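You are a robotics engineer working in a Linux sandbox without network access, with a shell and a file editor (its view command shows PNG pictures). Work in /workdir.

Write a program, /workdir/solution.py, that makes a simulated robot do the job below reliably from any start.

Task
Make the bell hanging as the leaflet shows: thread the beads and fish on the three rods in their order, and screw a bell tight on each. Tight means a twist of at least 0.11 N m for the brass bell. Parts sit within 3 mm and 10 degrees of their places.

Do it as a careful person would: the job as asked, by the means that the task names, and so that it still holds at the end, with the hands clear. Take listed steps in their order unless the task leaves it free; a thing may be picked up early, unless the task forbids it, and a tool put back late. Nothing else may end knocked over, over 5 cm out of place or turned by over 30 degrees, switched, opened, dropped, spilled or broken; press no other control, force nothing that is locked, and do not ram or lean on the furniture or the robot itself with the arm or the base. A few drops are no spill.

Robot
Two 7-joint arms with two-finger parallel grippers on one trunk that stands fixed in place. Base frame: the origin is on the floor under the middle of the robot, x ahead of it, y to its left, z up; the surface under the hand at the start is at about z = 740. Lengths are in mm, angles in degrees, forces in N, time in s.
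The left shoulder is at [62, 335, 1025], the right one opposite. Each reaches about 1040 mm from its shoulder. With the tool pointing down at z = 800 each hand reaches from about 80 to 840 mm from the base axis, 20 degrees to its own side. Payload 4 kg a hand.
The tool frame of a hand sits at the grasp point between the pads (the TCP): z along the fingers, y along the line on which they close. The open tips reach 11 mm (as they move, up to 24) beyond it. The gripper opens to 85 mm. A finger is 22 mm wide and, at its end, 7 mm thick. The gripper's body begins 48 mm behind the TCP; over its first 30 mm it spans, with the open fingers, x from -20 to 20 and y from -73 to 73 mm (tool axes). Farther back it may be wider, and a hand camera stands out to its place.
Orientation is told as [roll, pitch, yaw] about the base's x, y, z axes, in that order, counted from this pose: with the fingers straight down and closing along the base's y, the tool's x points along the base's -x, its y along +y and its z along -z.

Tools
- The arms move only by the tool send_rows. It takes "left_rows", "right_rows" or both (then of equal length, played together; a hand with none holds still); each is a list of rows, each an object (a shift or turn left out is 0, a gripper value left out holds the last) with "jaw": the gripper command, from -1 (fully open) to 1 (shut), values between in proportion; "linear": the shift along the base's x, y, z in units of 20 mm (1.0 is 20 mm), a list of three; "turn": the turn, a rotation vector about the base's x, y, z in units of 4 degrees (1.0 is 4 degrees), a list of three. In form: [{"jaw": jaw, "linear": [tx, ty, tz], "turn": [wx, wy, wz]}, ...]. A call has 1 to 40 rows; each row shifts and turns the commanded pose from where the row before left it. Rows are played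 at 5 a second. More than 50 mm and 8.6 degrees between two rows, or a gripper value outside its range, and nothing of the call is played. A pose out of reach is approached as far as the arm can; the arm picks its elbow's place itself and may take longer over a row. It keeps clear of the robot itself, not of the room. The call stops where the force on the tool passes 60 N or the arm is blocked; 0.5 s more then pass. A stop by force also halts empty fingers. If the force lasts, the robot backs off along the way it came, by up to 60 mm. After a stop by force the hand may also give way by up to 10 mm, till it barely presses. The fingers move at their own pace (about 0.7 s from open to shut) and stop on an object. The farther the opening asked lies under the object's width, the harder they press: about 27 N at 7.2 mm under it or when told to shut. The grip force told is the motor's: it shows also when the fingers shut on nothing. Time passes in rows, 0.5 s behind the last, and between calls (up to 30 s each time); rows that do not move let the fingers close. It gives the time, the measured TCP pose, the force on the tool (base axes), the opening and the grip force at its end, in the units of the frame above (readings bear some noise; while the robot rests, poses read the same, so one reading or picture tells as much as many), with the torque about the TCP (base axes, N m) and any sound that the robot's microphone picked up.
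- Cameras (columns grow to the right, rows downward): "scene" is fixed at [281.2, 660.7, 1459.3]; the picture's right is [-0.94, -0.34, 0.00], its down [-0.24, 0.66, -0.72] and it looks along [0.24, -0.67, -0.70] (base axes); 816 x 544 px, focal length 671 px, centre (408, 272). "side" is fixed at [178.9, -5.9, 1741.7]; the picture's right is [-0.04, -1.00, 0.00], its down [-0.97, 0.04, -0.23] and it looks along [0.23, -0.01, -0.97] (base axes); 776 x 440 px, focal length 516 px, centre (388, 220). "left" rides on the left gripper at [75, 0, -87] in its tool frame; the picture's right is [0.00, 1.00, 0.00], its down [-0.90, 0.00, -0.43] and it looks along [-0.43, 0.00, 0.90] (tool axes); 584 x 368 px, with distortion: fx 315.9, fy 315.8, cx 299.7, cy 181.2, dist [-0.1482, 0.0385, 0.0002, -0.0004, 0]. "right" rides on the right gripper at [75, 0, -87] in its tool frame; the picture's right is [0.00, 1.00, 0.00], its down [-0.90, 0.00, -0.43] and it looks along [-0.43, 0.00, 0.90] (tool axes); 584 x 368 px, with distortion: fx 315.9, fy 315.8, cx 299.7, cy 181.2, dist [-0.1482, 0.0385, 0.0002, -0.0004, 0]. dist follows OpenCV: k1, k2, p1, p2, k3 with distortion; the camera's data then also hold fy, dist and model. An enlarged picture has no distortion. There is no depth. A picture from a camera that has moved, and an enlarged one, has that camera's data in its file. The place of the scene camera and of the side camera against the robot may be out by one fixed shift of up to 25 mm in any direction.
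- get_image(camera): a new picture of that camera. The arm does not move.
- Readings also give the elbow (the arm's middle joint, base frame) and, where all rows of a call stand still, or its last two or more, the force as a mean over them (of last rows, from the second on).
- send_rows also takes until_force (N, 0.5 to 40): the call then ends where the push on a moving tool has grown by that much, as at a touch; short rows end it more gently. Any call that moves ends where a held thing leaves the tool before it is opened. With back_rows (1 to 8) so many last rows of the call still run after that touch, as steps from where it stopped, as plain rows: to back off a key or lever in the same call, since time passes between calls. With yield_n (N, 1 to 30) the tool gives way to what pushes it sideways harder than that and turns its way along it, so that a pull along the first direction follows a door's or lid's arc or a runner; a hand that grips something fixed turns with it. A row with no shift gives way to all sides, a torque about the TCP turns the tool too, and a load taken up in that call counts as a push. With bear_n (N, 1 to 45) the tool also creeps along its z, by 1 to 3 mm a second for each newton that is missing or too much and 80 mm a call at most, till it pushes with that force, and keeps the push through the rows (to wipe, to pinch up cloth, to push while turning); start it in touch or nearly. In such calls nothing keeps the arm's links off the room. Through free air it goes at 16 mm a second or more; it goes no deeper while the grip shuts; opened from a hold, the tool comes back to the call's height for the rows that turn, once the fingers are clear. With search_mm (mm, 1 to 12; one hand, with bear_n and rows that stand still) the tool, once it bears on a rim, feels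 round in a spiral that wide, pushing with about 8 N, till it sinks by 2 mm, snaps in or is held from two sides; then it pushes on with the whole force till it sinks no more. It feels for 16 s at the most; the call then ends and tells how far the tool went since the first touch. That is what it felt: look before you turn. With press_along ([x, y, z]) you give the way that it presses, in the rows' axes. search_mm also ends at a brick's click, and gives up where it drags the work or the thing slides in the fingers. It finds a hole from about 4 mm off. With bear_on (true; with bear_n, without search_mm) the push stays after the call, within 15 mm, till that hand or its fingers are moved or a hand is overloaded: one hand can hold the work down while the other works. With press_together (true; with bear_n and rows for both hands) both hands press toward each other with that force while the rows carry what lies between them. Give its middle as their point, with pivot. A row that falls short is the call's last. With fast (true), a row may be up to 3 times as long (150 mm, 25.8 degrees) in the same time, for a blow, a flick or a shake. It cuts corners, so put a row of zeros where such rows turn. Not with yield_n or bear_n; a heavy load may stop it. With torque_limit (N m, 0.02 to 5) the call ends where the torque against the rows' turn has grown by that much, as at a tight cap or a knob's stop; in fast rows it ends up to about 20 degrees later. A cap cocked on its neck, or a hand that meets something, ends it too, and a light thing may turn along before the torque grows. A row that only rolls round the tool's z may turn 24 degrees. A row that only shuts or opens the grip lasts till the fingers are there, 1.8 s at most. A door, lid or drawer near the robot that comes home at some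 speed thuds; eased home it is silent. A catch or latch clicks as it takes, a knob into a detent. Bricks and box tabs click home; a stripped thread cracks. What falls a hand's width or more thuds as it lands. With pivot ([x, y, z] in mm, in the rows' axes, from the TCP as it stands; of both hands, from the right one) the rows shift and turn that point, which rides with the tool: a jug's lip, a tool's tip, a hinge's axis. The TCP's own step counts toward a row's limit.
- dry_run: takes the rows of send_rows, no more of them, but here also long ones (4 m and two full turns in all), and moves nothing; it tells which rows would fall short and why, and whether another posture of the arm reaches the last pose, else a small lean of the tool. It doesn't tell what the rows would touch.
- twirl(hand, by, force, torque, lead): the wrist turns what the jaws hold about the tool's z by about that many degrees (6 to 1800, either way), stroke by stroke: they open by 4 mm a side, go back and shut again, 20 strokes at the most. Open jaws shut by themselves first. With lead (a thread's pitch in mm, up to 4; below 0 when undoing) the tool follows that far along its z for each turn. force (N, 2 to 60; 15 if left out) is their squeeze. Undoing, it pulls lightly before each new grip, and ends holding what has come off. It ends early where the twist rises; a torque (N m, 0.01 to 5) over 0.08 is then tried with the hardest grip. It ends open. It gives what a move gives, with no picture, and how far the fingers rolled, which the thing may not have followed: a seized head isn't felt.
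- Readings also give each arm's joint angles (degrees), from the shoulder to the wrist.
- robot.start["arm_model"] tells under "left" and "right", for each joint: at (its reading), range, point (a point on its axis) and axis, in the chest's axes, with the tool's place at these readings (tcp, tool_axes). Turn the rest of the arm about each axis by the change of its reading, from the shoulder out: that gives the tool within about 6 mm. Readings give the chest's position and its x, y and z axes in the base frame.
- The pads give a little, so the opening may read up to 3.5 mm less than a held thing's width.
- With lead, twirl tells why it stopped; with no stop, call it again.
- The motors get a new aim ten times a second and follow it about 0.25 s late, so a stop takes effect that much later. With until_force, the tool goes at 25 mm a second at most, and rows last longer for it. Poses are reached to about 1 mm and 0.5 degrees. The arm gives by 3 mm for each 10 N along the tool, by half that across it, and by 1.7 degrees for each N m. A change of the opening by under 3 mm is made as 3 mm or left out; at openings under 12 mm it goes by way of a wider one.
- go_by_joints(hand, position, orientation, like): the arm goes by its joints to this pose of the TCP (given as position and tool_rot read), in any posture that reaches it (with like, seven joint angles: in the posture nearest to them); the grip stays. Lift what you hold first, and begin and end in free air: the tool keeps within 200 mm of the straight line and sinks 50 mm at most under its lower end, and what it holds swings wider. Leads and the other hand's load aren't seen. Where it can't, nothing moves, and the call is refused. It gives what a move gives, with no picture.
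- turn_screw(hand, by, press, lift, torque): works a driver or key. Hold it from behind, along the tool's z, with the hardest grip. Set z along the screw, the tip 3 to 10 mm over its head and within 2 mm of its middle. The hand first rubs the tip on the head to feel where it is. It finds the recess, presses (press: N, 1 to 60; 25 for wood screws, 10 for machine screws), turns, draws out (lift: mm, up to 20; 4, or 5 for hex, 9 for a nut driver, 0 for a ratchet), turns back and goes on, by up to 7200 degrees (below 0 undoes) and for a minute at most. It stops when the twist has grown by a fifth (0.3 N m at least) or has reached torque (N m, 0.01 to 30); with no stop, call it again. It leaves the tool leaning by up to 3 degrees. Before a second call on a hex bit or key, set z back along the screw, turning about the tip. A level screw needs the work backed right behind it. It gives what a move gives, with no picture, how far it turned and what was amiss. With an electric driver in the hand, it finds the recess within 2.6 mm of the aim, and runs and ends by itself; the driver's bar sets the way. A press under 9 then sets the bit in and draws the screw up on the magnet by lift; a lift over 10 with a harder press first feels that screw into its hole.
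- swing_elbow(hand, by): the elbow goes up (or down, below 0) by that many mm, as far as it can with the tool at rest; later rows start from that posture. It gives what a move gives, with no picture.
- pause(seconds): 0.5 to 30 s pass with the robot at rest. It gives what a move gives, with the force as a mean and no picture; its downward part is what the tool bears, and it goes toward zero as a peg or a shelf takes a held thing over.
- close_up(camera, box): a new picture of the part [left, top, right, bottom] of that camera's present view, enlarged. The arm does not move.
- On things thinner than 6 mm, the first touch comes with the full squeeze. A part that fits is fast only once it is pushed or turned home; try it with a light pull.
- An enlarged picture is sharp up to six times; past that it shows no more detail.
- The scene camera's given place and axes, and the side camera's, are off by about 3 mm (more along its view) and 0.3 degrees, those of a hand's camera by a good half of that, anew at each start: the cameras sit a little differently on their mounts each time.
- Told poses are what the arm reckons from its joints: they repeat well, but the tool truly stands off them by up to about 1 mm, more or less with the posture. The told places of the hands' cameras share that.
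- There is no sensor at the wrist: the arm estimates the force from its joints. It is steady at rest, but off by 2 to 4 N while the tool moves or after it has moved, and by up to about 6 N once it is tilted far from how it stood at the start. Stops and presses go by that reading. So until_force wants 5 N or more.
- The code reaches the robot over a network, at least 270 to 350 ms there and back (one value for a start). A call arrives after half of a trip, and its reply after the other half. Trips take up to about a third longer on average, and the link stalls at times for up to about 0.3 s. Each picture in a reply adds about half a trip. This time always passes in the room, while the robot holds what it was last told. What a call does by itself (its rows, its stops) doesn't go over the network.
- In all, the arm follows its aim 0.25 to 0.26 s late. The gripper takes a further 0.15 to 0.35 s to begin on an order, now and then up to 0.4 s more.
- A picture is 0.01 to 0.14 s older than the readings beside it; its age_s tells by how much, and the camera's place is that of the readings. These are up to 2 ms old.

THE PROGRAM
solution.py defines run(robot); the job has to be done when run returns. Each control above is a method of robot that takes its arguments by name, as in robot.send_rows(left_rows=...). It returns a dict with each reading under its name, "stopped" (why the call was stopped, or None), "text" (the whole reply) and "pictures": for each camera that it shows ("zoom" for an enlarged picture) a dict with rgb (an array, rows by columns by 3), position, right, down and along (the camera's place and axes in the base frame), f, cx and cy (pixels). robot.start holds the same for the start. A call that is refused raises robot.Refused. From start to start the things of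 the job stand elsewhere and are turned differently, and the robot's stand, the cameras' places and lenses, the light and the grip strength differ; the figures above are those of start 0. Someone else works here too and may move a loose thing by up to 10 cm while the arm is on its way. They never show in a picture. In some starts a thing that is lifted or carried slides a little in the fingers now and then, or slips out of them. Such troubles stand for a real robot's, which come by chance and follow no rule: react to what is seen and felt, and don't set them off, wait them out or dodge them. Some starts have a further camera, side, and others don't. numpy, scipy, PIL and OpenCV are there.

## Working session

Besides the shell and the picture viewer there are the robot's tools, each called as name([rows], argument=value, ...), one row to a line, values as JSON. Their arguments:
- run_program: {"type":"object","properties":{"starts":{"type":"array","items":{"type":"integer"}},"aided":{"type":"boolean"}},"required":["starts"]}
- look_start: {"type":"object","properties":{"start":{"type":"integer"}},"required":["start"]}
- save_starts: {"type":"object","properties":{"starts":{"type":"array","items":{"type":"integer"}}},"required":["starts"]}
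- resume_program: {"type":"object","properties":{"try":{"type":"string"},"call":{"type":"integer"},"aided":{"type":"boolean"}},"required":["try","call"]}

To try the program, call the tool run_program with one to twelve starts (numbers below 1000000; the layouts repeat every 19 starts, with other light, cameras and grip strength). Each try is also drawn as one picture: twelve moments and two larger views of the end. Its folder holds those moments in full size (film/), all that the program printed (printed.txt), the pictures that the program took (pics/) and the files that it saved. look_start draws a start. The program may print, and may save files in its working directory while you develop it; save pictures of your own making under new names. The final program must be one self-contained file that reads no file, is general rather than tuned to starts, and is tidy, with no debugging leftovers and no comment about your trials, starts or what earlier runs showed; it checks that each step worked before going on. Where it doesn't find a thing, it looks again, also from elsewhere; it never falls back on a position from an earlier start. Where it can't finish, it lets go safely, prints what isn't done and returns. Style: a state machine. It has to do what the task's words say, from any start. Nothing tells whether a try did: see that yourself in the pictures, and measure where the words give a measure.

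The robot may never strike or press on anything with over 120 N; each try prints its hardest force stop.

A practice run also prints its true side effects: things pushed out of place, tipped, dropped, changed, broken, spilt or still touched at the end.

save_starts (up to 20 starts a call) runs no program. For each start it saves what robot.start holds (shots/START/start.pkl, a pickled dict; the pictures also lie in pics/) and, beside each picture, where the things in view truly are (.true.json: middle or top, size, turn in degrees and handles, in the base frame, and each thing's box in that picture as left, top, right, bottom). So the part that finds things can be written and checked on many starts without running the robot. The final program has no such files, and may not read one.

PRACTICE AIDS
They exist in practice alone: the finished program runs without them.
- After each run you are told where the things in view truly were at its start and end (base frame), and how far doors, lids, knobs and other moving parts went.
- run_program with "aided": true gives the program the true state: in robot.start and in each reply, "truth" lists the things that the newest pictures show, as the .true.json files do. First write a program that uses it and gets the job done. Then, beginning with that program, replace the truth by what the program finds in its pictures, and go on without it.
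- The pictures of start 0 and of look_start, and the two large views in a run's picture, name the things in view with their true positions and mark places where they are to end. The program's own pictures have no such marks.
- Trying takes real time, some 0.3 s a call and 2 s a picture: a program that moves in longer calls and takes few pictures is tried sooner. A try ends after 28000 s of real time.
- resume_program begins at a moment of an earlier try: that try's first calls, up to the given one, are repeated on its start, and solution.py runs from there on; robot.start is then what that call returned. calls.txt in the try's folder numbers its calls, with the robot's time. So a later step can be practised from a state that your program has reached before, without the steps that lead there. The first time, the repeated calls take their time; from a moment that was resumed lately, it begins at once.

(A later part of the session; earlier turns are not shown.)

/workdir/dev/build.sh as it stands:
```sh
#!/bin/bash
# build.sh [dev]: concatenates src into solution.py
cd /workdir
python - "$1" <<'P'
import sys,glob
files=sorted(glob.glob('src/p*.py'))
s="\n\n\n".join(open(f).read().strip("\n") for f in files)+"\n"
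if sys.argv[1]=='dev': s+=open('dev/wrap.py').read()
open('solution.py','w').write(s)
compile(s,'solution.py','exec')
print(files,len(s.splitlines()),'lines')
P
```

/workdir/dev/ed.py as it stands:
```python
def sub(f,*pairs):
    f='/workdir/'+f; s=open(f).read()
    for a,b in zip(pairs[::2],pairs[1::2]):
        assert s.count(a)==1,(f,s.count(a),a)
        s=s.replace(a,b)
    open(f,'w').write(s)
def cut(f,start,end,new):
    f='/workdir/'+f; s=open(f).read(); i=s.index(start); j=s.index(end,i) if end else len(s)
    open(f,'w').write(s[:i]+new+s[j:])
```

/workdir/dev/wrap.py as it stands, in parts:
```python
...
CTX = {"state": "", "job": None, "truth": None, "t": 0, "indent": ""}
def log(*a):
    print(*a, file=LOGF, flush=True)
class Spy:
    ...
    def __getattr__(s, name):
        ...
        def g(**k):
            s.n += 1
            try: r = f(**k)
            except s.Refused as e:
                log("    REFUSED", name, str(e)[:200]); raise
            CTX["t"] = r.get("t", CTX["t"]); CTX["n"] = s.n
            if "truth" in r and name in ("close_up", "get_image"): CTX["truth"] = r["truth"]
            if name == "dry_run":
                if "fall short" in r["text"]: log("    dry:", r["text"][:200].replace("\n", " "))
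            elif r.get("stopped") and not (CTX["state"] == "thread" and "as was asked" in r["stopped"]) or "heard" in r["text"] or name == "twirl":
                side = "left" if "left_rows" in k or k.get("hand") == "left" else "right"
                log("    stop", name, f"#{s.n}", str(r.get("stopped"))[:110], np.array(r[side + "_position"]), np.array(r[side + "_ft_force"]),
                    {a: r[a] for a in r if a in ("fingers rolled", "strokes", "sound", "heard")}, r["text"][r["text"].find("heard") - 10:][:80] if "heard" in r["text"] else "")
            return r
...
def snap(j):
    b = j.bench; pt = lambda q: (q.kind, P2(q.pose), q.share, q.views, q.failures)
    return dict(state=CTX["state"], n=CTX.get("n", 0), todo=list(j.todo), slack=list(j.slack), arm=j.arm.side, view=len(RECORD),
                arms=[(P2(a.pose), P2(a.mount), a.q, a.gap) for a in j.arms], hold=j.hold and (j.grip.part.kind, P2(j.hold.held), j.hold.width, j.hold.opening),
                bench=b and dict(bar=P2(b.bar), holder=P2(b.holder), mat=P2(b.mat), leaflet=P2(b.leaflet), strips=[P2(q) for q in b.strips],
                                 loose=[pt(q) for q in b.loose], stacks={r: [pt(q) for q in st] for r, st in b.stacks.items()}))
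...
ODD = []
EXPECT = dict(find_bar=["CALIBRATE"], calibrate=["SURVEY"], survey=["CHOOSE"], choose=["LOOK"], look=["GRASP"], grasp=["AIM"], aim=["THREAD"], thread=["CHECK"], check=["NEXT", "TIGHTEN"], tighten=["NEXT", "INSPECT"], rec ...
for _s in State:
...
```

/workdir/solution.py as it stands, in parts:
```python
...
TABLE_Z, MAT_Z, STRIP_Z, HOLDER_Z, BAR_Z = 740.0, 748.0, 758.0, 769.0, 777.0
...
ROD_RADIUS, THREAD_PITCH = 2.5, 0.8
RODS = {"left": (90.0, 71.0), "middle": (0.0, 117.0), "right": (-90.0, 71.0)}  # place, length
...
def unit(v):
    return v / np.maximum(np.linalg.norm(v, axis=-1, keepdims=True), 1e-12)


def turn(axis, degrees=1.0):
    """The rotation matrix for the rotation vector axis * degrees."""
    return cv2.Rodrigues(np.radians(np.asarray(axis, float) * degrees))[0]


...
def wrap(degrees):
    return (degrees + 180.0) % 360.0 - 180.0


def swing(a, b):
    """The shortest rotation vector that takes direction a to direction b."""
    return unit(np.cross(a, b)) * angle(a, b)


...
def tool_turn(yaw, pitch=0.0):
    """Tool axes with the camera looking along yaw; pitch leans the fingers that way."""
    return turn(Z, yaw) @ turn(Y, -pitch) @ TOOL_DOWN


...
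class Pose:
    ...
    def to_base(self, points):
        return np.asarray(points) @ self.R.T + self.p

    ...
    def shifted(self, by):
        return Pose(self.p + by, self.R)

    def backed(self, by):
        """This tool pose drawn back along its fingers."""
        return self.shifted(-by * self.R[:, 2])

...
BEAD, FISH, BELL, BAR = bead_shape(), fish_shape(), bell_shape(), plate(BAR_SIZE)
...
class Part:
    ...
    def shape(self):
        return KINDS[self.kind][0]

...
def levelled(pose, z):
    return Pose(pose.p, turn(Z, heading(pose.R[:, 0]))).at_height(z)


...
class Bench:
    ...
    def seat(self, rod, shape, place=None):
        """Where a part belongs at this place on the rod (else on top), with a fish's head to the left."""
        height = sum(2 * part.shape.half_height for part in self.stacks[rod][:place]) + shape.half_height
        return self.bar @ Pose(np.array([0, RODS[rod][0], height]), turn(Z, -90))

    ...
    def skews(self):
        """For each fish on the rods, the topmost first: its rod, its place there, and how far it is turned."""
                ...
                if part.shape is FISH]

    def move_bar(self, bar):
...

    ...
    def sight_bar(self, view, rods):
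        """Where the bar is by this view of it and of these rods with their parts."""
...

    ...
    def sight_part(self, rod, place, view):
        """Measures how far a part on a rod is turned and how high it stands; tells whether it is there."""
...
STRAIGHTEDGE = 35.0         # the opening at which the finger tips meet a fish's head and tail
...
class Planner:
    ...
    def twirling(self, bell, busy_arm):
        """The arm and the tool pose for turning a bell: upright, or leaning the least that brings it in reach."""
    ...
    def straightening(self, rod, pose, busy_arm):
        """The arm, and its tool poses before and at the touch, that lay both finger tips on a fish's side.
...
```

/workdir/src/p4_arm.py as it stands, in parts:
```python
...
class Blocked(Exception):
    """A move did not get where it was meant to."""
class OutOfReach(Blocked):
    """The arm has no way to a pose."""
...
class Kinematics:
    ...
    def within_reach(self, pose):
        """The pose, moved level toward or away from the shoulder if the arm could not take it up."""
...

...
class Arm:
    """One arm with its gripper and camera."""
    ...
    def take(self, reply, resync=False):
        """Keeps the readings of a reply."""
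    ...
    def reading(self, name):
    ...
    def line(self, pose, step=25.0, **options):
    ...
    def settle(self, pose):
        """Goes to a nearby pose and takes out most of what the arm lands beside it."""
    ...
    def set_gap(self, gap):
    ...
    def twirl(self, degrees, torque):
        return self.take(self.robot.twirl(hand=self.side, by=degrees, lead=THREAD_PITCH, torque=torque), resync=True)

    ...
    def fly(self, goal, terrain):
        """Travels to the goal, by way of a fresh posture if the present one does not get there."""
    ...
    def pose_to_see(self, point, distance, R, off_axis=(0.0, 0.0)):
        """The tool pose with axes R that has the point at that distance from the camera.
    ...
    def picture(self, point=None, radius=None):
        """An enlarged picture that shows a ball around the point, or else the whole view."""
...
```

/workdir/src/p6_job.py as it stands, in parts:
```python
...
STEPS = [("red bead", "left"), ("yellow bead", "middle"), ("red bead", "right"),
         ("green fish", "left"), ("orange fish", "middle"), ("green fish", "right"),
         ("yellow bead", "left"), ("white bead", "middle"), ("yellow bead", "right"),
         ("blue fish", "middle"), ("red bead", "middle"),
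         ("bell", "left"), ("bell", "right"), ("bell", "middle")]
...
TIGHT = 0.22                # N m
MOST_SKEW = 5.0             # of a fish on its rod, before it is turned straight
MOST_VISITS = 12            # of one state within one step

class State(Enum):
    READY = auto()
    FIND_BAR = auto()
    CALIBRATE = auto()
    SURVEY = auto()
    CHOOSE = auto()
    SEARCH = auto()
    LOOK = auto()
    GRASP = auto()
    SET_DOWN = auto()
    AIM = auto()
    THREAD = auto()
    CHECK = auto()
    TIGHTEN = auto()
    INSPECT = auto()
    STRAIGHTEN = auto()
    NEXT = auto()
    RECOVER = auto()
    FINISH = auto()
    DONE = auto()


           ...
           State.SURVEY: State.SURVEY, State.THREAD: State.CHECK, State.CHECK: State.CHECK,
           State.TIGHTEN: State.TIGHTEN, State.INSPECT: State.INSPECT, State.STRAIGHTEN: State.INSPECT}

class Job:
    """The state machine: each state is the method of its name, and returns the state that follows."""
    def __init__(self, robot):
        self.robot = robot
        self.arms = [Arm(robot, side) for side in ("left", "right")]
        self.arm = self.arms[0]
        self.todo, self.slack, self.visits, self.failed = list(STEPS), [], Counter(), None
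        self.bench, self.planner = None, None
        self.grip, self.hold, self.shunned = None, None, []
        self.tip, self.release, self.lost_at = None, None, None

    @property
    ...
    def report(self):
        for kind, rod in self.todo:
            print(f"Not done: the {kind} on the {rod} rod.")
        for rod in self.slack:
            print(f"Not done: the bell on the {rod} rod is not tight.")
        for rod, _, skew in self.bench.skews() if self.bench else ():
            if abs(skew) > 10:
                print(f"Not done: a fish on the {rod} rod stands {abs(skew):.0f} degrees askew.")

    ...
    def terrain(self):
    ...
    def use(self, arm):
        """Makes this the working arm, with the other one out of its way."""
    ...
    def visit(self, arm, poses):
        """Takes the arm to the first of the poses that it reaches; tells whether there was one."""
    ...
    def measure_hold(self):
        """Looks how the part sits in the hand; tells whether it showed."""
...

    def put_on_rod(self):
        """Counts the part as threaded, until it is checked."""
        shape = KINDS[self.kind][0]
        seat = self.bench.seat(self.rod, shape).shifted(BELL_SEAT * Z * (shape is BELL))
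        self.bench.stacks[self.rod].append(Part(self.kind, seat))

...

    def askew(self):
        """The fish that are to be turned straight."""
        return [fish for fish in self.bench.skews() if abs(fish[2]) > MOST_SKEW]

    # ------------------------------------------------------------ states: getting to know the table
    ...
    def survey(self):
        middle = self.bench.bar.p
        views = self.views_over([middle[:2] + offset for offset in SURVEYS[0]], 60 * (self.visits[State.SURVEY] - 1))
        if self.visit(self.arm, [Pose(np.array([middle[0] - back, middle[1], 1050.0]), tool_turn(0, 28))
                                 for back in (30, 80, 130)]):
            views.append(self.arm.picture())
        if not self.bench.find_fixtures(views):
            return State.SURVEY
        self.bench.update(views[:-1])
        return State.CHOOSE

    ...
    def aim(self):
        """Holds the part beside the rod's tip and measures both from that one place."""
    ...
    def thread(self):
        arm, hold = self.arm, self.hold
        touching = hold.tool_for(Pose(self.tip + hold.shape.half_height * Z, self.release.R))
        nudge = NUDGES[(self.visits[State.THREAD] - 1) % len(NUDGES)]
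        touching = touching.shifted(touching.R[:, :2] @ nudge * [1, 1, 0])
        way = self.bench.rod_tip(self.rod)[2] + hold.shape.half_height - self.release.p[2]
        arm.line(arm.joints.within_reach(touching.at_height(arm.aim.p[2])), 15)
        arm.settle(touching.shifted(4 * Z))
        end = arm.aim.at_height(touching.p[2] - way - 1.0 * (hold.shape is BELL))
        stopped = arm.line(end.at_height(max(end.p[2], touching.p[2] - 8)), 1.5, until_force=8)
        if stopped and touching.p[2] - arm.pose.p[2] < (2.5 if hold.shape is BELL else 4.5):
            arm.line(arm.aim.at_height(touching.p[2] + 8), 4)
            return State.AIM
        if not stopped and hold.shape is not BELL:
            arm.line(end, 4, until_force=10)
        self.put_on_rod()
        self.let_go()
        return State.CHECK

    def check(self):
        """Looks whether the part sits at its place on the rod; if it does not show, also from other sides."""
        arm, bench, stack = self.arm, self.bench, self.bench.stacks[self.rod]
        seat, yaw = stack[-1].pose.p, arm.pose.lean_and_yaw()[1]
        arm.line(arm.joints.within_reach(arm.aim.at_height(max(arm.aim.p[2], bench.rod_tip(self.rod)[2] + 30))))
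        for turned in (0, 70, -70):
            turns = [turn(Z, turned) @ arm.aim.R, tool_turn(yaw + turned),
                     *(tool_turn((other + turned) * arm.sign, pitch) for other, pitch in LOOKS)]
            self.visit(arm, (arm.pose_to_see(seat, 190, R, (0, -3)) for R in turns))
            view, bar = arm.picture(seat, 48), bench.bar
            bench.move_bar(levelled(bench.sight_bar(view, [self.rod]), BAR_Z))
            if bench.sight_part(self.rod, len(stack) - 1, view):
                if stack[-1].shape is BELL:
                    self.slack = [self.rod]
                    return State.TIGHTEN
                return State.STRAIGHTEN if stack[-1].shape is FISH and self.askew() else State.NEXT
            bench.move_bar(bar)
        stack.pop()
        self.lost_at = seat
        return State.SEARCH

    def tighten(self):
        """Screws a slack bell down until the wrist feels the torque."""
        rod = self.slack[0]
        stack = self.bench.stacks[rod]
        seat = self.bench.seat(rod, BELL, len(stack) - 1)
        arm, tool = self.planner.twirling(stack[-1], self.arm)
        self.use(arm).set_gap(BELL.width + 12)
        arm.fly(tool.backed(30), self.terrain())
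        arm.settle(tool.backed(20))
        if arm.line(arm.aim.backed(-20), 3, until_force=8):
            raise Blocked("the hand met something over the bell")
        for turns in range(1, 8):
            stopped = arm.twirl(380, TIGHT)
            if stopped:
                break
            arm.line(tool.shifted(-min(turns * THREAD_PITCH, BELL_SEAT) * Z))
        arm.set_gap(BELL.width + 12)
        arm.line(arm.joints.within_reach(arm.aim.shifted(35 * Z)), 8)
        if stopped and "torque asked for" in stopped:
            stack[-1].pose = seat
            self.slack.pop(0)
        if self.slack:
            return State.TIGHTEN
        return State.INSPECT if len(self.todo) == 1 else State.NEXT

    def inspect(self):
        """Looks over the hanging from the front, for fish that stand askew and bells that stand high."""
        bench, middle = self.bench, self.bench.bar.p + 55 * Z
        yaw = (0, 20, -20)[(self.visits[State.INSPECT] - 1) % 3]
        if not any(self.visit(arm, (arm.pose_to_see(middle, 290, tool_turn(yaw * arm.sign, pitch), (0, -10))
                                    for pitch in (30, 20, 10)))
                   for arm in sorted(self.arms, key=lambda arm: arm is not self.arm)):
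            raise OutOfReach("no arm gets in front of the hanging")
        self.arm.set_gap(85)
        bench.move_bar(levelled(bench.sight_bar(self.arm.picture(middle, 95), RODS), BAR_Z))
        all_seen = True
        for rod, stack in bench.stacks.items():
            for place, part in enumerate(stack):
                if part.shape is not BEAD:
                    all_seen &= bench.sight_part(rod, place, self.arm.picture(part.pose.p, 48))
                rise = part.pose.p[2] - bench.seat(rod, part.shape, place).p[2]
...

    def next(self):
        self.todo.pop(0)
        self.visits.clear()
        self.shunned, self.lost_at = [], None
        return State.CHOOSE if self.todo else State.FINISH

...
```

```bash
cd /workdir; python - <<'E'
import sys; sys.path.insert(0,'dev')
from ed import *
f='src/p6_job.py'
sub(f,'''MOST_SKEW = 5.0             # of a fish on its rod, before it is turned straight
''','''FREE_SKEW, CLAMPED_SKEW = 4.5, 7.0      # a fish that is turned more on its rod is set straight
''',
'''    INSPECT = auto()
''','''    INSPECT = auto()
    LOOSEN = auto()
''',
'''           State.TIGHTEN: State.TIGHTEN, State.INSPECT: State.INSPECT, State.STRAIGHTEN: State.INSPECT}''',
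'''           **dict.fromkeys((State.TIGHTEN, State.INSPECT, State.LOOSEN, State.STRAIGHTEN), State.INSPECT)}''',
'''        self.todo, self.slack, self.visits, self.failed = list(STEPS), [], Counter(), None''',
'''        self.todo, self.tight, self.visits, self.failed = list(STEPS), set(), Counter(), None''',
'''        for rod in self.slack:
            print(f"Not done: the bell on the {rod} rod is not tight.")
        for rod, _, skew in self.bench.skews() if self.bench else ():
''','''        for rod in self.slack() if self.bench else ():
            print(f"Not done: the bell on the {rod} rod is not tight.")
        for rod, _, skew in self.bench.skews() if self.bench else ():
''',
'''    def askew(self):
        """The fish that are to be turned straight."""
        return [fish for fish in self.bench.skews() if abs(fish[2]) > MOST_SKEW]
''','''    def slack(self):
        """The rods with a bell that is not tight."""
        return [rod for rod, stack in self.bench.stacks.items()
                if stack and stack[-1].shape is BELL and rod not in self.tight]

    def askew(self):
        """The fish that are to be set straight, the one that is turned most first."""
        return sorted(((rod, place, skew) for rod, place, skew in self.bench.skews()
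                       if abs(skew) > (CLAMPED_SKEW if rod in self.tight else FREE_SKEW)),
                      key=lambda fish: -abs(fish[2]))

    def twirl_bell(self, rod, degrees, calls):
        """Turns the bell on this rod, by that much in each call; returns why it stopped, or None."""
        arm, tool = self.planner.twirling(self.bench.stacks[rod][-1], self.arm)
        self.use(arm).set_gap(BELL.width + 12)
        arm.fly(tool.backed(30), self.terrain())
        arm.settle(tool.backed(20))
        if arm.line(arm.aim.backed(-20), 3, until_force=8):
            raise Blocked("the hand met something over the bell")
        for _ in range(calls):
            if np.linalg.norm((arm.pose.p - tool.p) * [1, 1, 0.5]) > 2.5:
                arm.line(Pose(tool.p - Z, turn(swing(arm.aim.R[:, 2], tool.R[:, 2])) @ arm.aim.R))
            stopped = arm.twirl(degrees, TIGHT if degrees > 0 else 3 * TIGHT)
            if stopped:
                break
        arm.set_gap(BELL.width + 12)
        arm.line(arm.joints.within_reach(arm.aim.shifted(35 * Z)), 8)
        return stopped
''',
'''                if stack[-1].shape is BELL:
                    self.slack = [self.rod]
                    return State.TIGHTEN
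                return State.STRAIGHTEN if stack[-1].shape is FISH and self.askew() else State.NEXT
''','''                if stack[-1].shape is BELL:
                    return State.TIGHTEN
                return State.INSPECT if stack[-1].shape is FISH and self.askew() else State.NEXT
''',
'''        if stopped and touching.p[2] - arm.pose.p[2] < (2.5 if hold.shape is BELL else 4.5):
''','''        if stopped and not self.entered():
''',
'''    def put_on_rod(self):''','''    def entered(self):
        """Whether the rod is in the held part's hole, also if the part has slid in the fingers."""
        def depth():
            return self.tip[2] + self.hold.shape.half_height - self.arm.pose.to_base(self.hold.held.p)[2]

        least = 2.5 if self.hold.shape is BELL else 4.5
        return depth() > least or self.measure_hold() and depth() > least + 1

    def put_on_rod(self):''',
'''        if self.visit(self.arm, [Pose(np.array([middle[0] - back, middle[1], 1050.0]), tool_turn(0, 28))
                                 for back in (30, 80, 130)]):''','''        if self.visit(self.arm, [Pose(np.array([middle[0] - back, middle[1], 1050.0]), tool_turn(0, 28))
                                 for back in np.roll((130, 30, 80), -self.visits[State.SURVEY])]):''')
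cut(f,'    def tighten(self):','    def next(self):','''    def tighten(self):
        """Screws a slack bell down until the wrist feels the torque."""
        rod = self.slack()[0]
        if "torque asked for" in (self.twirl_bell(rod, 500, 5) or ""):
            self.tight.add(rod)
        return State.INSPECT

    def inspect(self):
        """Looks over the hanging from the front, for fish that stand askew and bells that stand high."""
        bench, middle = self.bench, self.bench.bar.p + 55 * Z
        yaw = (0, 20, -20)[self.unseen % 3]
        if not any(self.visit(arm, (arm.pose_to_see(middle, 290, tool_turn(yaw * arm.sign, pitch), (0, -10))
                                    for pitch in (30, 20, 10)))
                   for arm in sorted(self.arms, key=lambda arm: arm is not self.arm)):
            raise OutOfReach("no arm gets in front of the hanging")
        self.arm.set_gap(85)
        bench.move_bar(levelled(bench.sight_bar(self.arm.picture(middle, 95), RODS), BAR_Z))
        missing = [(rod, place) for rod, stack in bench.stacks.items() for place, part in enumerate(stack)
                   if part.shape is not BEAD and not bench.sight_part(rod, place, self.arm.picture(part.pose.p, 48))]
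        self.unseen = self.unseen + 1 if missing else 0
        if 0 < self.unseen < 3:
            return State.INSPECT
        if self.kind == "bell" and (self.rod, len(bench.stacks[self.rod]) - 1) in missing and self.rod in self.slack():
            return State.CHECK
        for rod in list(self.tight):
            place = len(bench.stacks[rod]) - 1
            if bench.stacks[rod][place].pose.p[2] > bench.seat(rod, BELL, place).p[2] + 2:
                self.tight -= {rod} if self.visits[State.TIGHTEN] < 3 else set()
        if self.askew() and not missing and self.visits[State.STRAIGHTEN] + self.visits[State.LOOSEN] < 7:
            return State.LOOSEN if self.askew()[0][0] in self.tight else State.STRAIGHTEN
        return State.TIGHTEN if self.slack() else State.NEXT

    def loosen(self):
        """Eases the bell that clamps a fish askew."""
        rod = self.askew()[0][0]
        self.tight.remove(rod)
        self.twirl_bell(rod, -100, 1)
        return State.INSPECT

    def straighten(self):
        """Pushes a fish on its rod in line with the bar, with both finger tips as a straightedge."""
        rod, place, skew = self.askew()[0]
        stack = self.bench.stacks[rod]
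        pose = stack[place].pose @ Pose(0 * Z, turn(Z, np.clip(-skew, -40, 40)))
        arm, before, touching = self.planner.straightening(rod, pose, self.arm)
        self.use(arm).set_gap(STRAIGHTEDGE)
        arm.fly(before, self.terrain())
        deeper = 0.4 * (self.visits[State.STRAIGHTEN] - 1) * unit(touching.p - before.p)
        arm.line(touching.shifted(deeper), 2, until_force=6)
        stack[place].pose = pose
        arm.line(before, 8)
        return State.INSPECT

''')
sub(f,'''        self.tip, self.release, self.lost_at = None, None, None
''','''        self.tip, self.release, self.lost_at, self.unseen = None, None, None, 0
''','''        self.shunned, self.lost_at = [], None
        return State.CHOOSE if''','''        self.shunned, self.lost_at, self.unseen = [], None, 0
        return State.CHOOSE if''','MOST_VISITS = 12 ','MOST_VISITS = 16 ')
sub('src/p4_arm.py','''        return self.take(self.robot.twirl(hand=self.side, by=degrees, lead=THREAD_PITCH, torque=torque), resync=True)''',
'''        lead = float(np.copysign(THREAD_PITCH, degrees))
        return self.take(self.robot.twirl(hand=self.side, by=degrees, lead=lead, torque=torque), resync=True)''')
sub('dev/wrap.py','slack=list(j.slack)','tight=set(j.tight)','tighten=["NEXT", "INSPECT"]','tighten=["INSPECT"]',
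'''np.array(r[side + "_position"]), np''','''np.array(r[side + "_position"]), np.array(r[side + "_tool_rot"]) if name == "twirl" else "", r[side + "_joint angles"][6] if name == "twirl" else "", np''')
E
cat > dev/hook_skew.py <<'E'

# ---- test hook: knocks fish askew, free and under a bell
def truth_now(tag):
    r = CTX["job"].arm.reply
    T = [(t["name"][:3], int(t["yaw"] + 90), t["tilt"] % 180) for t in r.get("truth", []) if t["name"].split()[-1] in ("fish", "bar") and t["centre"][2] > 790]
    log("    TRUTH", tag, T)
def knock(s, rod, place, d):
    CTX["state"] = "hook"
    try:
        arm, before, touching = s.planner.straightening(rod, s.bench.seat(rod, FISH, place) @ Pose(0 * Z, turn(Z, d)), s.arm)
        s.use(arm).set_gap(STRAIGHTEDGE); arm.fly(before, s.terrain()); F = arm.reading("ft_force")
        st = arm.line(touching.shifted(-1.5 * unit(touching.p - before.p)), 2, until_force=6); log("    hook", rod, place, d, arm.side, bool(st), arm.pose.p - touching.p, arm.reading("ft_force") - F)
        arm.line(before, 8); truth_now("hook")
    except Blocked as e: log("    hook failed", e)
_check = Job.check
def _check2(s):
    r = _check(s); step = 14 - len(s.todo); sg = 1 if int(s.bench.bar.p[0] / 50 + .5) % 2 else -1
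    if r is State.SEARCH or CTX.get(("done", step)): return r
    CTX["done", step] = True
    if step == 4: knock(s, "middle", 1, 18 * sg); return State.INSPECT
    if step == 5: knock(s, "right", 1, -22 * sg); return State.INSPECT
    if step == 11: knock(s, "left", 1, -17 * sg)
    if step == 13: knock(s, "middle", 3 if sg > 0 else 1, 17)
    return r
Job.check = _check2
_st = Job.straighten
def _st2(s):
    log("    askew", s.askew()); r = _st(s); truth_now("straightened"); return r
Job.straighten = _st2
_tw = Arm.twirl
def _tw2(s, *a):
    r = _tw(s, *a)
    if r or a[0] < 0: truth_now("twirl")
    return r
Arm.twirl = _tw2
E
dev/build.sh dev; cat dev/hook_skew.py >> solution.py; python -c "compile(open('/workdir/solution.py').read(),'s','exec')"; grep -n "self.slack\b[^(]" solution.py
```

```text
['src/p0_head.py', 'src/p1_shapes.py', 'src/p2_vision.py', 'src/p3_find.py', 'src/p3b_bench.py', 'src/p4_arm.py', 'src/p5_plan.py', 'src/p6_job.py'] 2104 lines
```

run_program(starts=[78,63,64,66,68,70,71,77], aided=true)

```text
start 78: the program ran to its end; ended at 1696 s after 790 calls; force stops 0; side effects: none; picture: runs/019_start78/film.png
truly, at the start (base frame, mm): red barrel bead middle [320.0, -71.0, 756.0], turned -118.0 degrees; green fish middle [283.0, 143.0, 762.0], turned -153.0 degrees; yellow barrel bead middle [531.0, 99.0, 756.0], turned 31.0 degrees; yellow barrel bead middle [372.0, -148.0, 756.0], turned 89.0 degrees; orange fish middle [349.0, 166.0, 762.0], turned -88.0 degrees; white barrel bead middle [330.0, -141.0, 756.0], turned -161.0 degrees; blue fish middle [344.0, 31.0, 762.0], turned -147.0 degrees; red barrel bead middle [530.0, 363.0, 756.0], turned -4.0 degrees; red barrel bead middle [264.0, 45.0,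 756.0], turned -128.0 degrees; green fish middle [570.0, 221.0, 762.0], turned 169.0 degrees; yellow barrel bead middle [286.0, 345.0, 756.0], turned 152.0 degrees; brass bell middle [323.0, -219.0, 778.0], turned -109.0 degrees; brass bell middle [417.0, -194.0, 768.0], turned 149.0 degrees; brass bell middle [609.0, 87.0, 755.0], turned -113.0 degrees; fish peg strip middle [415.0, 260.0, 763.0], turned -90.0 degrees; bell peg strip middle [415.0, -230.0, 757.0], turned -90.0 degrees
truly, at the end (base frame, mm): red barrel bead middle [450.0, -33.0, 785.0], turned -118.0 degrees; green fish middle [451.0, -38.0, 808.0], turned -90.0 degrees; yellow barrel bead middle [450.0, 57.0, 785.0], turned -1.0 degrees; yellow barrel bead middle [450.0, 147.0, 831.0], turned -164.0 degrees; orange fish middle [451.0, 52.0, 808.0], turned -87.0 degrees; white barrel bead middle [450.0, 57.0, 831.0], turned -170.0 degrees; blue fish middle [450.0, 51.0, 854.0], turned -91.0 degrees; red barrel bead middle [450.0, 57.0, 877.0], turned -12.0 degrees; red barrel bead middle [450.0, 147.0, 785.0], turned -95.0 degrees; green fish middle [450.0, 141.0, 808.0], turned -92.0 degrees; yellow barrel bead middle [451.0, -33.0, 831.0], turned 157.0 degrees; brass bell middle [450.0, -33.0, 860.0], turned -134.0 degrees; brass bell middle [450.0, 147.0, 860.0], turned 125.0 degrees; brass bell middle [450.0, 57.0, 906.0], turned -113.0 degrees; fish peg strip middle [415.0, 260.0, 763.0], turned -90.0 degrees; bell peg strip middle [415.0, -230.0, 757.0], turned -90.0 degrees
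t=1696 4:inspect>straighten 5:inspect>straighten 11:inspect>loosen 11:inspect>straighten 11:inspect>tighten 13:aim>set_down 13:inspect>inspect 13:inspect>loosen 13:inspect>straighten 13:inspect>tighten
skews [-3, -2, 3, 1]

start 63: the program ran to its end; ended at 973 s after 550 calls; force stops 0; side effects: none; picture: runs/019_start63/film.png
truly, at the start (base frame, mm): red barrel bead middle [305.0, -66.0, 756.0], turned -15.0 degrees; green fish middle [395.0, 355.0, 762.0], turned -180.0 degrees; yellow barrel bead middle [346.0, 123.0, 756.0], turned 82.0 degrees; yellow barrel bead middle [347.0, -26.0, 756.0], turned -20.0 degrees; orange fish middle [258.0, 299.0, 762.0], turned 83.0 degrees; white barrel bead middle [415.0, -59.0, 756.0], turned -70.0 degrees; blue fish middle [604.0, 343.0, 747.0], turned -52.0 degrees; red barrel bead middle [365.0, 221.0, 756.0], turned -88.0 degrees; red barrel bead middle [534.0, -67.0, 756.0], turned -136.0 degrees; green fish middle [292.0, 187.0, 762.0], turned 139.0 degrees; yellow barrel bead middle [377.0, 445.0, 756.0], turned 95.0 degrees; brass bell middle [400.0, -105.0, 768.0], turned 89.0 degrees; brass bell middle [326.0, -138.0, 768.0], turned -1.0 degrees; brass bell middle [260.0, -39.0, 768.0], turned 4.0 degrees; bell peg strip middle [415.0, -180.0, 757.0], turned -90.0 degrees; hanging bar middle [450.0, 110.0, 825.0], turned -90.0 degrees
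truly, at the end (base frame, mm): red barrel bead middle [305.0, -66.0, 756.0], turned -15.0 degrees; green fish middle [451.0, 12.0, 808.0], turned -90.0 degrees; yellow barrel bead middle [450.0, 109.0, 785.0], turned 101.0 degrees; yellow barrel bead middle [451.0, 199.0, 831.0], turned -33.0 degrees; orange fish middle [451.0, 103.0, 808.0], turned -90.0 degrees; white barrel bead middle [450.0, 108.0, 831.0], turned -42.0 degrees; blue fish middle [604.0, 343.0, 747.0], turned -52.0 degrees; red barrel bead middle [451.0, 199.0, 785.0], turned -88.0 degrees; red barrel bead middle [450.0, 19.0, 785.0], turned -129.0 degrees; green fish middle [451.0, 193.0, 808.0], turned -90.0 degrees; yellow barrel bead middle [450.0, 18.0, 831.0], turned 91.0 degrees; brass bell middle [400.0, -105.0, 768.0], turned 88.0 degrees; brass bell middle [326.0, -138.0, 768.0], turned -2.0 degrees; brass bell middle [260.0, -39.0, 768.0], turned 4.0 degrees; fish peg strip middle [415.0, 310.0, 763.0], turned -90.0 degrees; bell peg strip middle [415.0, -180.0, 757.0], turned -90.0 degrees
Not done: the blue fish on the middle rod.
Not done: the red bead on the middle rod.
Not done: the bell on the left rod.
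Not done: the bell on the right rod.
Not done: the bell on the middle rod.
t=972 4:thread>aim 4:inspect>straighten 5:inspect>straighten 9:choose>search 9:search>choose 9:choose>search 9:search>choose 9:choose>search 9:search>choose 9:choose>search 9:search>choose 9:choose>search 9:search>choose 9:choose>search 9:search>choose 9:choose>search 9:search>choose 9:choose>search 9:search>choose 9:choose>search 9:search>choose 9:choose>search 9:search>choose 9:choose>search 9:search>
skews [0, -1, 1]

start 64: the program ran to its end; ended at 1889 s after 903 calls; force stops 0; side effects: none; picture: runs/019_start64/film.png
truly, at the start (base frame, mm): red barrel bead middle [368.0, -13.0, 756.0], turned -74.0 degrees; green fish middle [253.0, 76.0, 762.0], turned 173.0 degrees; yellow barrel bead middle [255.0, 329.0, 756.0], turned 147.0 degrees; yellow barrel bead middle [437.0, -68.0, 756.0], turned 71.0 degrees; orange fish middle [298.0, 232.0, 762.0], turned 113.0 degrees; white barrel bead middle [313.0, -15.0, 756.0], turned -100.0 degrees; blue fish middle [397.0, 348.0, 762.0], turned 175.0 degrees; red barrel bead middle [565.0, 420.0, 756.0], turned -158.0 degrees; red barrel bead middle [568.0, -218.0, 756.0], turned -118.0 degrees; green fish middle [465.0, 433.0, 762.0], turned -159.0 degrees; yellow barrel bead middle [318.0, 171.0, 756.0], turned -80.0 degrees; brass bell middle [394.0, -168.0, 778.0], turned -164.0 degrees; brass bell middle [304.0, -110.0, 768.0], turned -128.0 degrees; brass bell middle [241.0, -67.0, 760.0], turned -96.0 degrees; bell peg strip middle [415.0, -180.0, 757.0], turned -90.0 degrees; hanging bar middle [450.0, 110.0, 825.0], turned -90.0 degrees
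truly, at the end (base frame, mm): red barrel bead middle [449.0, 193.0, 785.0], turned -37.0 degrees; green fish middle [450.0, 187.0, 808.0], turned -90.0 degrees; yellow barrel bead middle [451.0, 13.0, 831.0], turned 136.0 degrees; yellow barrel bead middle [450.0, 193.0, 831.0], turned 56.0 degrees; orange fish middle [450.0, 98.0, 808.0], turned -90.0 degrees; white barrel bead middle [450.0, 103.0, 831.0], turned -59.0 degrees; blue fish middle [450.0, 97.0, 854.0], turned -89.0 degrees; red barrel bead middle [450.0, 103.0, 877.0], turned -174.0 degrees; red barrel bead middle [450.0, 13.0, 785.0], turned -142.0 degrees; green fish middle [451.0, 7.0, 808.0], turned -89.0 degrees; yellow barrel bead middle [449.0, 103.0, 785.0], turned -94.0 degrees; brass bell middle [450.0, 13.0, 860.0], turned -176.0 degrees; brass bell middle [450.0, 103.0, 906.0], turned -168.0 degrees; brass bell middle [450.0, 193.0, 860.0], turned -119.0 degrees; fish peg strip middle [415.0, 310.0, 763.0], turned -90.0 degrees; bell peg strip middle [415.0, -180.0, 757.0], turned -90.0 degrees
t=1889 4:aim!Dropped 4:search>choose 4:aim>set_down 4:aim>set_down 4:inspect>straighten 5:inspect>straighten 11:inspect>loosen 11:inspect>straighten 11:inspect>tighten 13:thread>aim 13:inspect>inspect 13:inspect>loosen 13:inspect>straighten 13:inspect>straighten 13:inspect>straighten 13:inspect>straighten 13:inspect>tighten
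skews [-1, 0, -1, 1]

start 66: the program ran to its end; ended at 1697 s after 764 calls; force stops 0; side effects: none; picture: runs/019_start66/film.png
truly, at the start (base frame, mm): red barrel bead middle [324.0, -110.0, 756.0], turned 27.0 degrees; green fish middle [493.0, 211.0, 772.0], turned 147.0 degrees; yellow barrel bead middle [526.0, 106.0, 756.0], turned 129.0 degrees; yellow barrel bead middle [318.0, -191.0, 756.0], turned -166.0 degrees; orange fish middle [252.0, 16.0, 762.0], turned 106.0 degrees; white barrel bead middle [435.0, -190.0, 756.0], turned -90.0 degrees; blue fish middle [553.0, -9.0, 762.0], turned 50.0 degrees; red barrel bead middle [353.0, 157.0, 756.0], turned -88.0 degrees; red barrel bead middle [559.0, -105.0, 756.0], turned 75.0 degrees; green fish middle [282.0, 111.0, 762.0], turned 130.0 degrees; yellow barrel bead middle [531.0, 296.0, 756.0], turned -11.0 degrees; brass bell middle [380.0, -115.0, 768.0], turned -111.0 degrees; brass bell middle [405.0, -307.0, 778.0], turned -105.0 degrees; brass bell middle [295.0, -328.0, 768.0], turned 164.0 degrees; bell peg strip middle [415.0, -280.0, 757.0], turned -90.0 degrees; hanging bar middle [450.0, 10.0, 825.0], turned -90.0 degrees
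truly, at the end (base frame, mm): red barrel bead middle [450.0, 12.0, 877.0], turned 10.0 degrees; green fish middle [450.0, 97.0, 808.0], turned -90.0 degrees; yellow barrel bead middle [450.0, 13.0, 785.0], turned 110.0 degrees; yellow barrel bead middle [451.0, -78.0, 831.0], turned -167.0 degrees; orange fish middle [450.0, 7.0, 808.0], turned -90.0 degrees; white barrel bead middle [450.0, 13.0, 831.0], turned -81.0 degrees; blue fish middle [450.0, 6.0, 854.0], turned -93.0 degrees; red barrel bead middle [449.0, 102.0, 785.0], turned -116.0 degrees; red barrel bead middle [451.0, -77.0, 785.0], turned 62.0 degrees; green fish middle [451.0, -84.0, 808.0], turned -91.0 degrees; yellow barrel bead middle [450.0, 102.0, 831.0], turned -26.0 degrees; brass bell middle [450.0, 102.0, 860.0], turned -134.0 degrees; brass bell middle [450.0, -78.0, 860.0], turned -116.0 degrees; brass bell middle [450.0, 12.0, 906.0], turned 145.0 degrees; bell peg strip middle [415.0, -280.0, 757.0], turned -90.0 degrees; fish peg strip middle [415.0, 210.0, 763.0], turned -90.0 degrees
t=1697 4:inspect>straighten 5:inspect>straighten 11:inspect>loosen 11:inspect>straighten 11:inspect>tighten 13:inspect>loosen 13:inspect>straighten 13:inspect>tighten
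skews [-1, -4, -1, -1]

start 68: the program ran to its end; ended at 1668 s after 762 calls; force stops 0; side effects: none; picture: runs/019_start68/film.png
truly, at the start (base frame, mm): red barrel bead middle [420.0, -245.0, 756.0], turned -90.0 degrees; green fish middle [510.0, 286.0, 762.0], turned -164.0 degrees; yellow barrel bead middle [360.0, 96.0, 756.0], turned -37.0 degrees; yellow barrel bead middle [476.0, -237.0, 756.0], turned 14.0 degrees; orange fish middle [393.0, -97.0, 762.0], turned 140.0 degrees; white barrel bead middle [421.0, -189.0, 756.0], turned -130.0 degrees; blue fish middle [384.0, 257.0, 762.0], turned 116.0 degrees; red barrel bead middle [465.0, 27.0, 756.0], turned 49.0 degrees; red barrel bead middle [412.0, 2.0, 756.0], turned 132.0 degrees; green fish middle [662.0, -156.0, 762.0], turned 154.0 degrees; yellow barrel bead middle [432.0, 234.0, 756.0], turned 117.0 degrees; brass bell middle [402.0, -293.0, 763.0], turned 11.0 degrees; brass bell middle [501.0, -282.0, 763.0], turned 172.0 degrees; brass bell middle [677.0, -289.0, 768.0], turned 142.0 degrees; hanging bar middle [550.0, -40.0, 825.0], turned -90.0 degrees; bar holder middle [550.0, -40.0, 758.0], turned -90.0 degrees
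truly, at the end (base frame, mm): red barrel bead middle [550.0, -134.0, 785.0], turned -93.0 degrees; green fish middle [551.0, -140.0, 808.0], turned -89.0 degrees; yellow barrel bead middle [550.0, 45.0, 831.0], turned -24.0 degrees; yellow barrel bead middle [550.0, -45.0, 785.0], turned 24.0 degrees; orange fish middle [550.0, -51.0, 808.0], turned -88.0 degrees; white barrel bead middle [549.0, -44.0, 831.0], turned -136.0 degrees; blue fish middle [550.0, -51.0, 854.0], turned -89.0 degrees; red barrel bead middle [550.0, 45.0, 785.0], turned 50.0 degrees; red barrel bead middle [550.0, -45.0, 877.0], turned 124.0 degrees; green fish middle [550.0, 39.0, 808.0], turned -90.0 degrees; yellow barrel bead middle [551.0, -134.0, 831.0], turned 105.0 degrees; brass bell middle [550.0, -45.0, 906.0], turned 40.0 degrees; brass bell middle [550.0, -135.0, 860.0], turned 139.0 degrees; brass bell middle [549.0, 45.0, 860.0], turned 111.0 degrees; bell peg strip middle [515.0, -330.0, 757.0], turned -90.0 degrees
t=1668 4:check>inspect 4:inspect>straighten 5:inspect>straighten 11:inspect>loosen 11:inspect>straighten 11:inspect>tighten 13:inspect>loosen 13:inspect>straighten 13:inspect>tighten
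skews [-1, 1, 2, 1]

start 70: the program ran to its end; ended at 1852 s after 871 calls; force stops 0; side effects: none; picture: runs/019_start70/film.png
truly, at the start (base frame, mm): red barrel bead middle [402.0, -80.0, 756.0], turned 103.0 degrees; green fish middle [280.0, -17.0, 762.0], turned -47.0 degrees; yellow barrel bead middle [572.0, 267.0, 756.0], turned 96.0 degrees; yellow barrel bead middle [411.0, -125.0, 756.0], turned 171.0 degrees; orange fish middle [277.0, 295.0, 766.0], turned -71.0 degrees; white barrel bead middle [308.0, -162.0, 756.0], turned -174.0 degrees; blue fish middle [377.0, 195.0, 762.0], turned 105.0 degrees; red barrel bead middle [363.0, 319.0, 756.0], turned 101.0 degrees; red barrel bead middle [352.0, 32.0, 756.0], turned 83.0 degrees; green fish middle [544.0, 71.0, 762.0], turned -75.0 degrees; yellow barrel bead middle [272.0, 138.0, 756.0], turned -36.0 degrees; brass bell middle [308.0, -82.0, 768.0], turned 40.0 degrees; brass bell middle [399.0, -217.0, 778.0], turned 2.0 degrees; brass bell middle [534.0, -192.0, 768.0], turned 162.0 degrees; hanging bar middle [450.0, 60.0, 825.0], turned -90.0 degrees; fish peg strip middle [415.0, 260.0, 763.0], turned -90.0 degrees
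truly, at the end (base frame, mm): red barrel bead middle [450.0, -36.0, 785.0], turned 114.0 degrees; green fish middle [451.0, -42.0, 808.0], turned -91.0 degrees; yellow barrel bead middle [450.0, 144.0, 831.0], turned 84.0 degrees; yellow barrel bead middle [450.0, 55.0, 785.0], turned 160.0 degrees; orange fish middle [450.0, 49.0, 808.0], turned -86.0 degrees; white barrel bead middle [450.0, 55.0, 831.0], turned -164.0 degrees; blue fish middle [452.0, 49.0, 854.0], turned -77.0 degrees; red barrel bead middle [450.0, 55.0, 877.0], turned 87.0 degrees; red barrel bead middle [450.0, 144.0, 785.0], turned 112.0 degrees; green fish middle [450.0, 138.0, 808.0], turned -92.0 degrees; yellow barrel bead middle [451.0, -36.0, 831.0], turned -22.0 degrees; brass bell middle [449.0, 144.0, 860.0], turned 29.0 degrees; brass bell middle [450.0, 54.0, 906.0], turned -22.0 degrees; brass bell middle [450.0, -36.0, 860.0], turned 152.0 degrees; fish peg strip middle [415.0, 260.0, 763.0], turned -90.0 degrees; bell peg strip middle [415.0, -230.0, 757.0], turned -90.0 degrees
Not done: a fish on the middle rod stands 14 degrees askew.
t=1852 4:aim>set_down 4:check>inspect 4:inspect>straighten 5:inspect>straighten 11:inspect>loosen 11:inspect>straighten 11:inspect>straighten 11:inspect>tighten 13:inspect>straighten 13:inspect>straighten 13:inspect>straighten 13:inspect>straighten 13:inspect>straighten 13:inspect>straighten 13:inspect>straighten 13:inspect>tighten
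skews [-3, 14, 3, 0]

start 71: the program ran to its end; ended at 2022 s after 1009 calls; force stops 0; side effects: none; picture: runs/019_start71/film.png
truly, at the start (base frame, mm): red barrel bead middle [363.0, -232.0, 756.0], turned -147.0 degrees; green fish middle [589.0, 72.0, 762.0], turned -180.0 degrees; yellow barrel bead middle [325.0, 14.0, 756.0], turned -167.0 degrees; yellow barrel bead middle [384.0, -170.0, 756.0], turned 90.0 degrees; orange fish middle [401.0, 180.0, 772.0], turned -151.0 degrees; white barrel bead middle [462.0, -218.0, 756.0], turned -26.0 degrees; blue fish middle [493.0, 274.0, 762.0], turned -24.0 degrees; red barrel bead middle [402.0, -74.0, 756.0], turned -32.0 degrees; red barrel bead middle [390.0, -7.0, 756.0], turned -117.0 degrees; green fish middle [416.0, 322.0, 747.0], turned 11.0 degrees; yellow barrel bead middle [583.0, -20.0, 756.0], turned -10.0 degrees; brass bell middle [439.0, -165.0, 768.0], turned 179.0 degrees; brass bell middle [480.0, -338.0, 778.0], turned -172.0 degrees; brass bell middle [628.0, -281.0, 768.0], turned -147.0 degrees; fish peg strip middle [465.0, 160.0, 763.0], turned -90.0 degrees; hanging bar middle [500.0, -40.0, 825.0], turned -90.0 degrees
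truly, at the end (base frame, mm): red barrel bead middle [501.0, -39.0, 877.0], turned -147.0 degrees; green fish middle [501.0, 46.0, 808.0], turned -89.0 degrees; yellow barrel bead middle [501.0, -128.0, 831.0], turned -172.0 degrees; yellow barrel bead middle [501.0, 51.0, 831.0], turned 97.0 degrees; orange fish middle [501.0, -44.0, 808.0], turned -90.0 degrees; white barrel bead middle [501.0, -38.0, 831.0], turned -8.0 degrees; blue fish middle [501.0, -45.0, 854.0], turned -91.0 degrees; red barrel bead middle [501.0, -128.0, 785.0], turned -49.0 degrees; red barrel bead middle [500.0, 51.0, 785.0], turned -103.0 degrees; green fish middle [501.0, -134.0, 808.0], turned -89.0 degrees; yellow barrel bead middle [501.0, -39.0, 785.0], turned -26.0 degrees; brass bell middle [500.0, 52.0, 860.0], turned 167.0 degrees; brass bell middle [501.0, -128.0, 860.0], turned 159.0 degrees; brass bell middle [500.0, -38.0, 906.0], turned -179.0 degrees; bell peg strip middle [465.0, -330.0, 757.0], turned -90.0 degrees
t=2022 3:aim!Dropped 3:search>choose 4:inspect>straighten 5:aim>set_down 5:set_down!Dropped 5:search>choose 5:aim>set_down 5:aim>set_down 5:aim!Dropped 5:search>choose 5:grasp>set_down 5:grasp>set_down 5:aim>set_down 5:aim>set_down 5:inspect>straighten 11:inspect>loosen 11:inspect>straighten 11:inspect>tighten 13:inspect>loosen 13:inspect>straighten 13:inspect>straighten 13:inspect>straighten 13:inspect>
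skews [0, -1, -1, 1]

start 77: the program ran to its end; ended at 2067 s after 895 calls; force stops 0; side effects: none; picture: runs/019_start77/film.png
truly, at the start (base frame, mm): red barrel bead middle [570.0, -195.0, 756.0], turned -90.0 degrees; green fish middle [586.0, -79.0, 762.0], turned -150.0 degrees; yellow barrel bead middle [625.0, 72.0, 756.0], turned -69.0 degrees; yellow barrel bead middle [630.0, -205.0, 756.0], turned -90.0 degrees; orange fish middle [689.0, 222.0, 772.0], turned -13.0 degrees; white barrel bead middle [573.0, -157.0, 756.0], turned -26.0 degrees; blue fish middle [563.0, 77.0, 762.0], turned 118.0 degrees; red barrel bead middle [565.0, 137.0, 756.0], turned 31.0 degrees; red barrel bead middle [524.0, -74.0, 756.0], turned 141.0 degrees; green fish middle [503.0, 199.0, 762.0], turned 114.0 degrees; yellow barrel bead middle [682.0, 361.0, 751.0], turned 150.0 degrees; brass bell middle [672.0, -167.0, 768.0], turned 85.0 degrees; brass bell middle [554.0, -239.0, 768.0], turned -177.0 degrees; brass bell middle [829.0, -12.0, 768.0], turned -83.0 degrees; bell peg strip middle [665.0, -280.0, 757.0], turned -90.0 degrees; fish peg strip middle [665.0, 210.0, 763.0], turned -90.0 degrees
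truly, at the end (base frame, mm): red barrel bead middle [701.0, -70.0, 785.0], turned -118.0 degrees; green fish middle [701.0, 103.0, 808.0], turned -86.0 degrees; yellow barrel bead middle [700.0, 20.0, 785.0], turned -53.0 degrees; yellow barrel bead middle [701.0, 110.0, 831.0], turned -126.0 degrees; orange fish middle [701.0, 14.0, 808.0], turned -86.0 degrees; white barrel bead middle [701.0, 19.0, 831.0], turned -46.0 degrees; blue fish middle [701.0, 13.0, 854.0], turned -89.0 degrees; red barrel bead middle [700.0, 110.0, 785.0], turned 42.0 degrees; red barrel bead middle [701.0, 19.0, 877.0], turned -105.0 degrees; green fish middle [701.0, -76.0, 808.0], turned -88.0 degrees; yellow barrel bead middle [701.0, -70.0, 831.0], turned 95.0 degrees; brass bell middle [701.0, -70.0, 860.0], turned 56.0 degrees; brass bell middle [700.0, 20.0, 906.0], turned -118.0 degrees; brass bell middle [700.0, 110.0, 860.0], turned -111.0 degrees
t=2067 4:inspect>straighten 4:inspect>straighten 5:inspect>straighten 11:inspect>loosen 11:inspect>straighten 11:inspect>straighten 11:inspect>straighten 11:inspect>straighten 11:inspect>straighten 11:inspect>tighten 13:inspect>loosen 13:inspect>straighten 13:inspect>straighten 13:inspect>straighten 13:inspect>straighten 13:inspect>straighten 13:inspect>tighten
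skews [4, 0, 4, 2]
```

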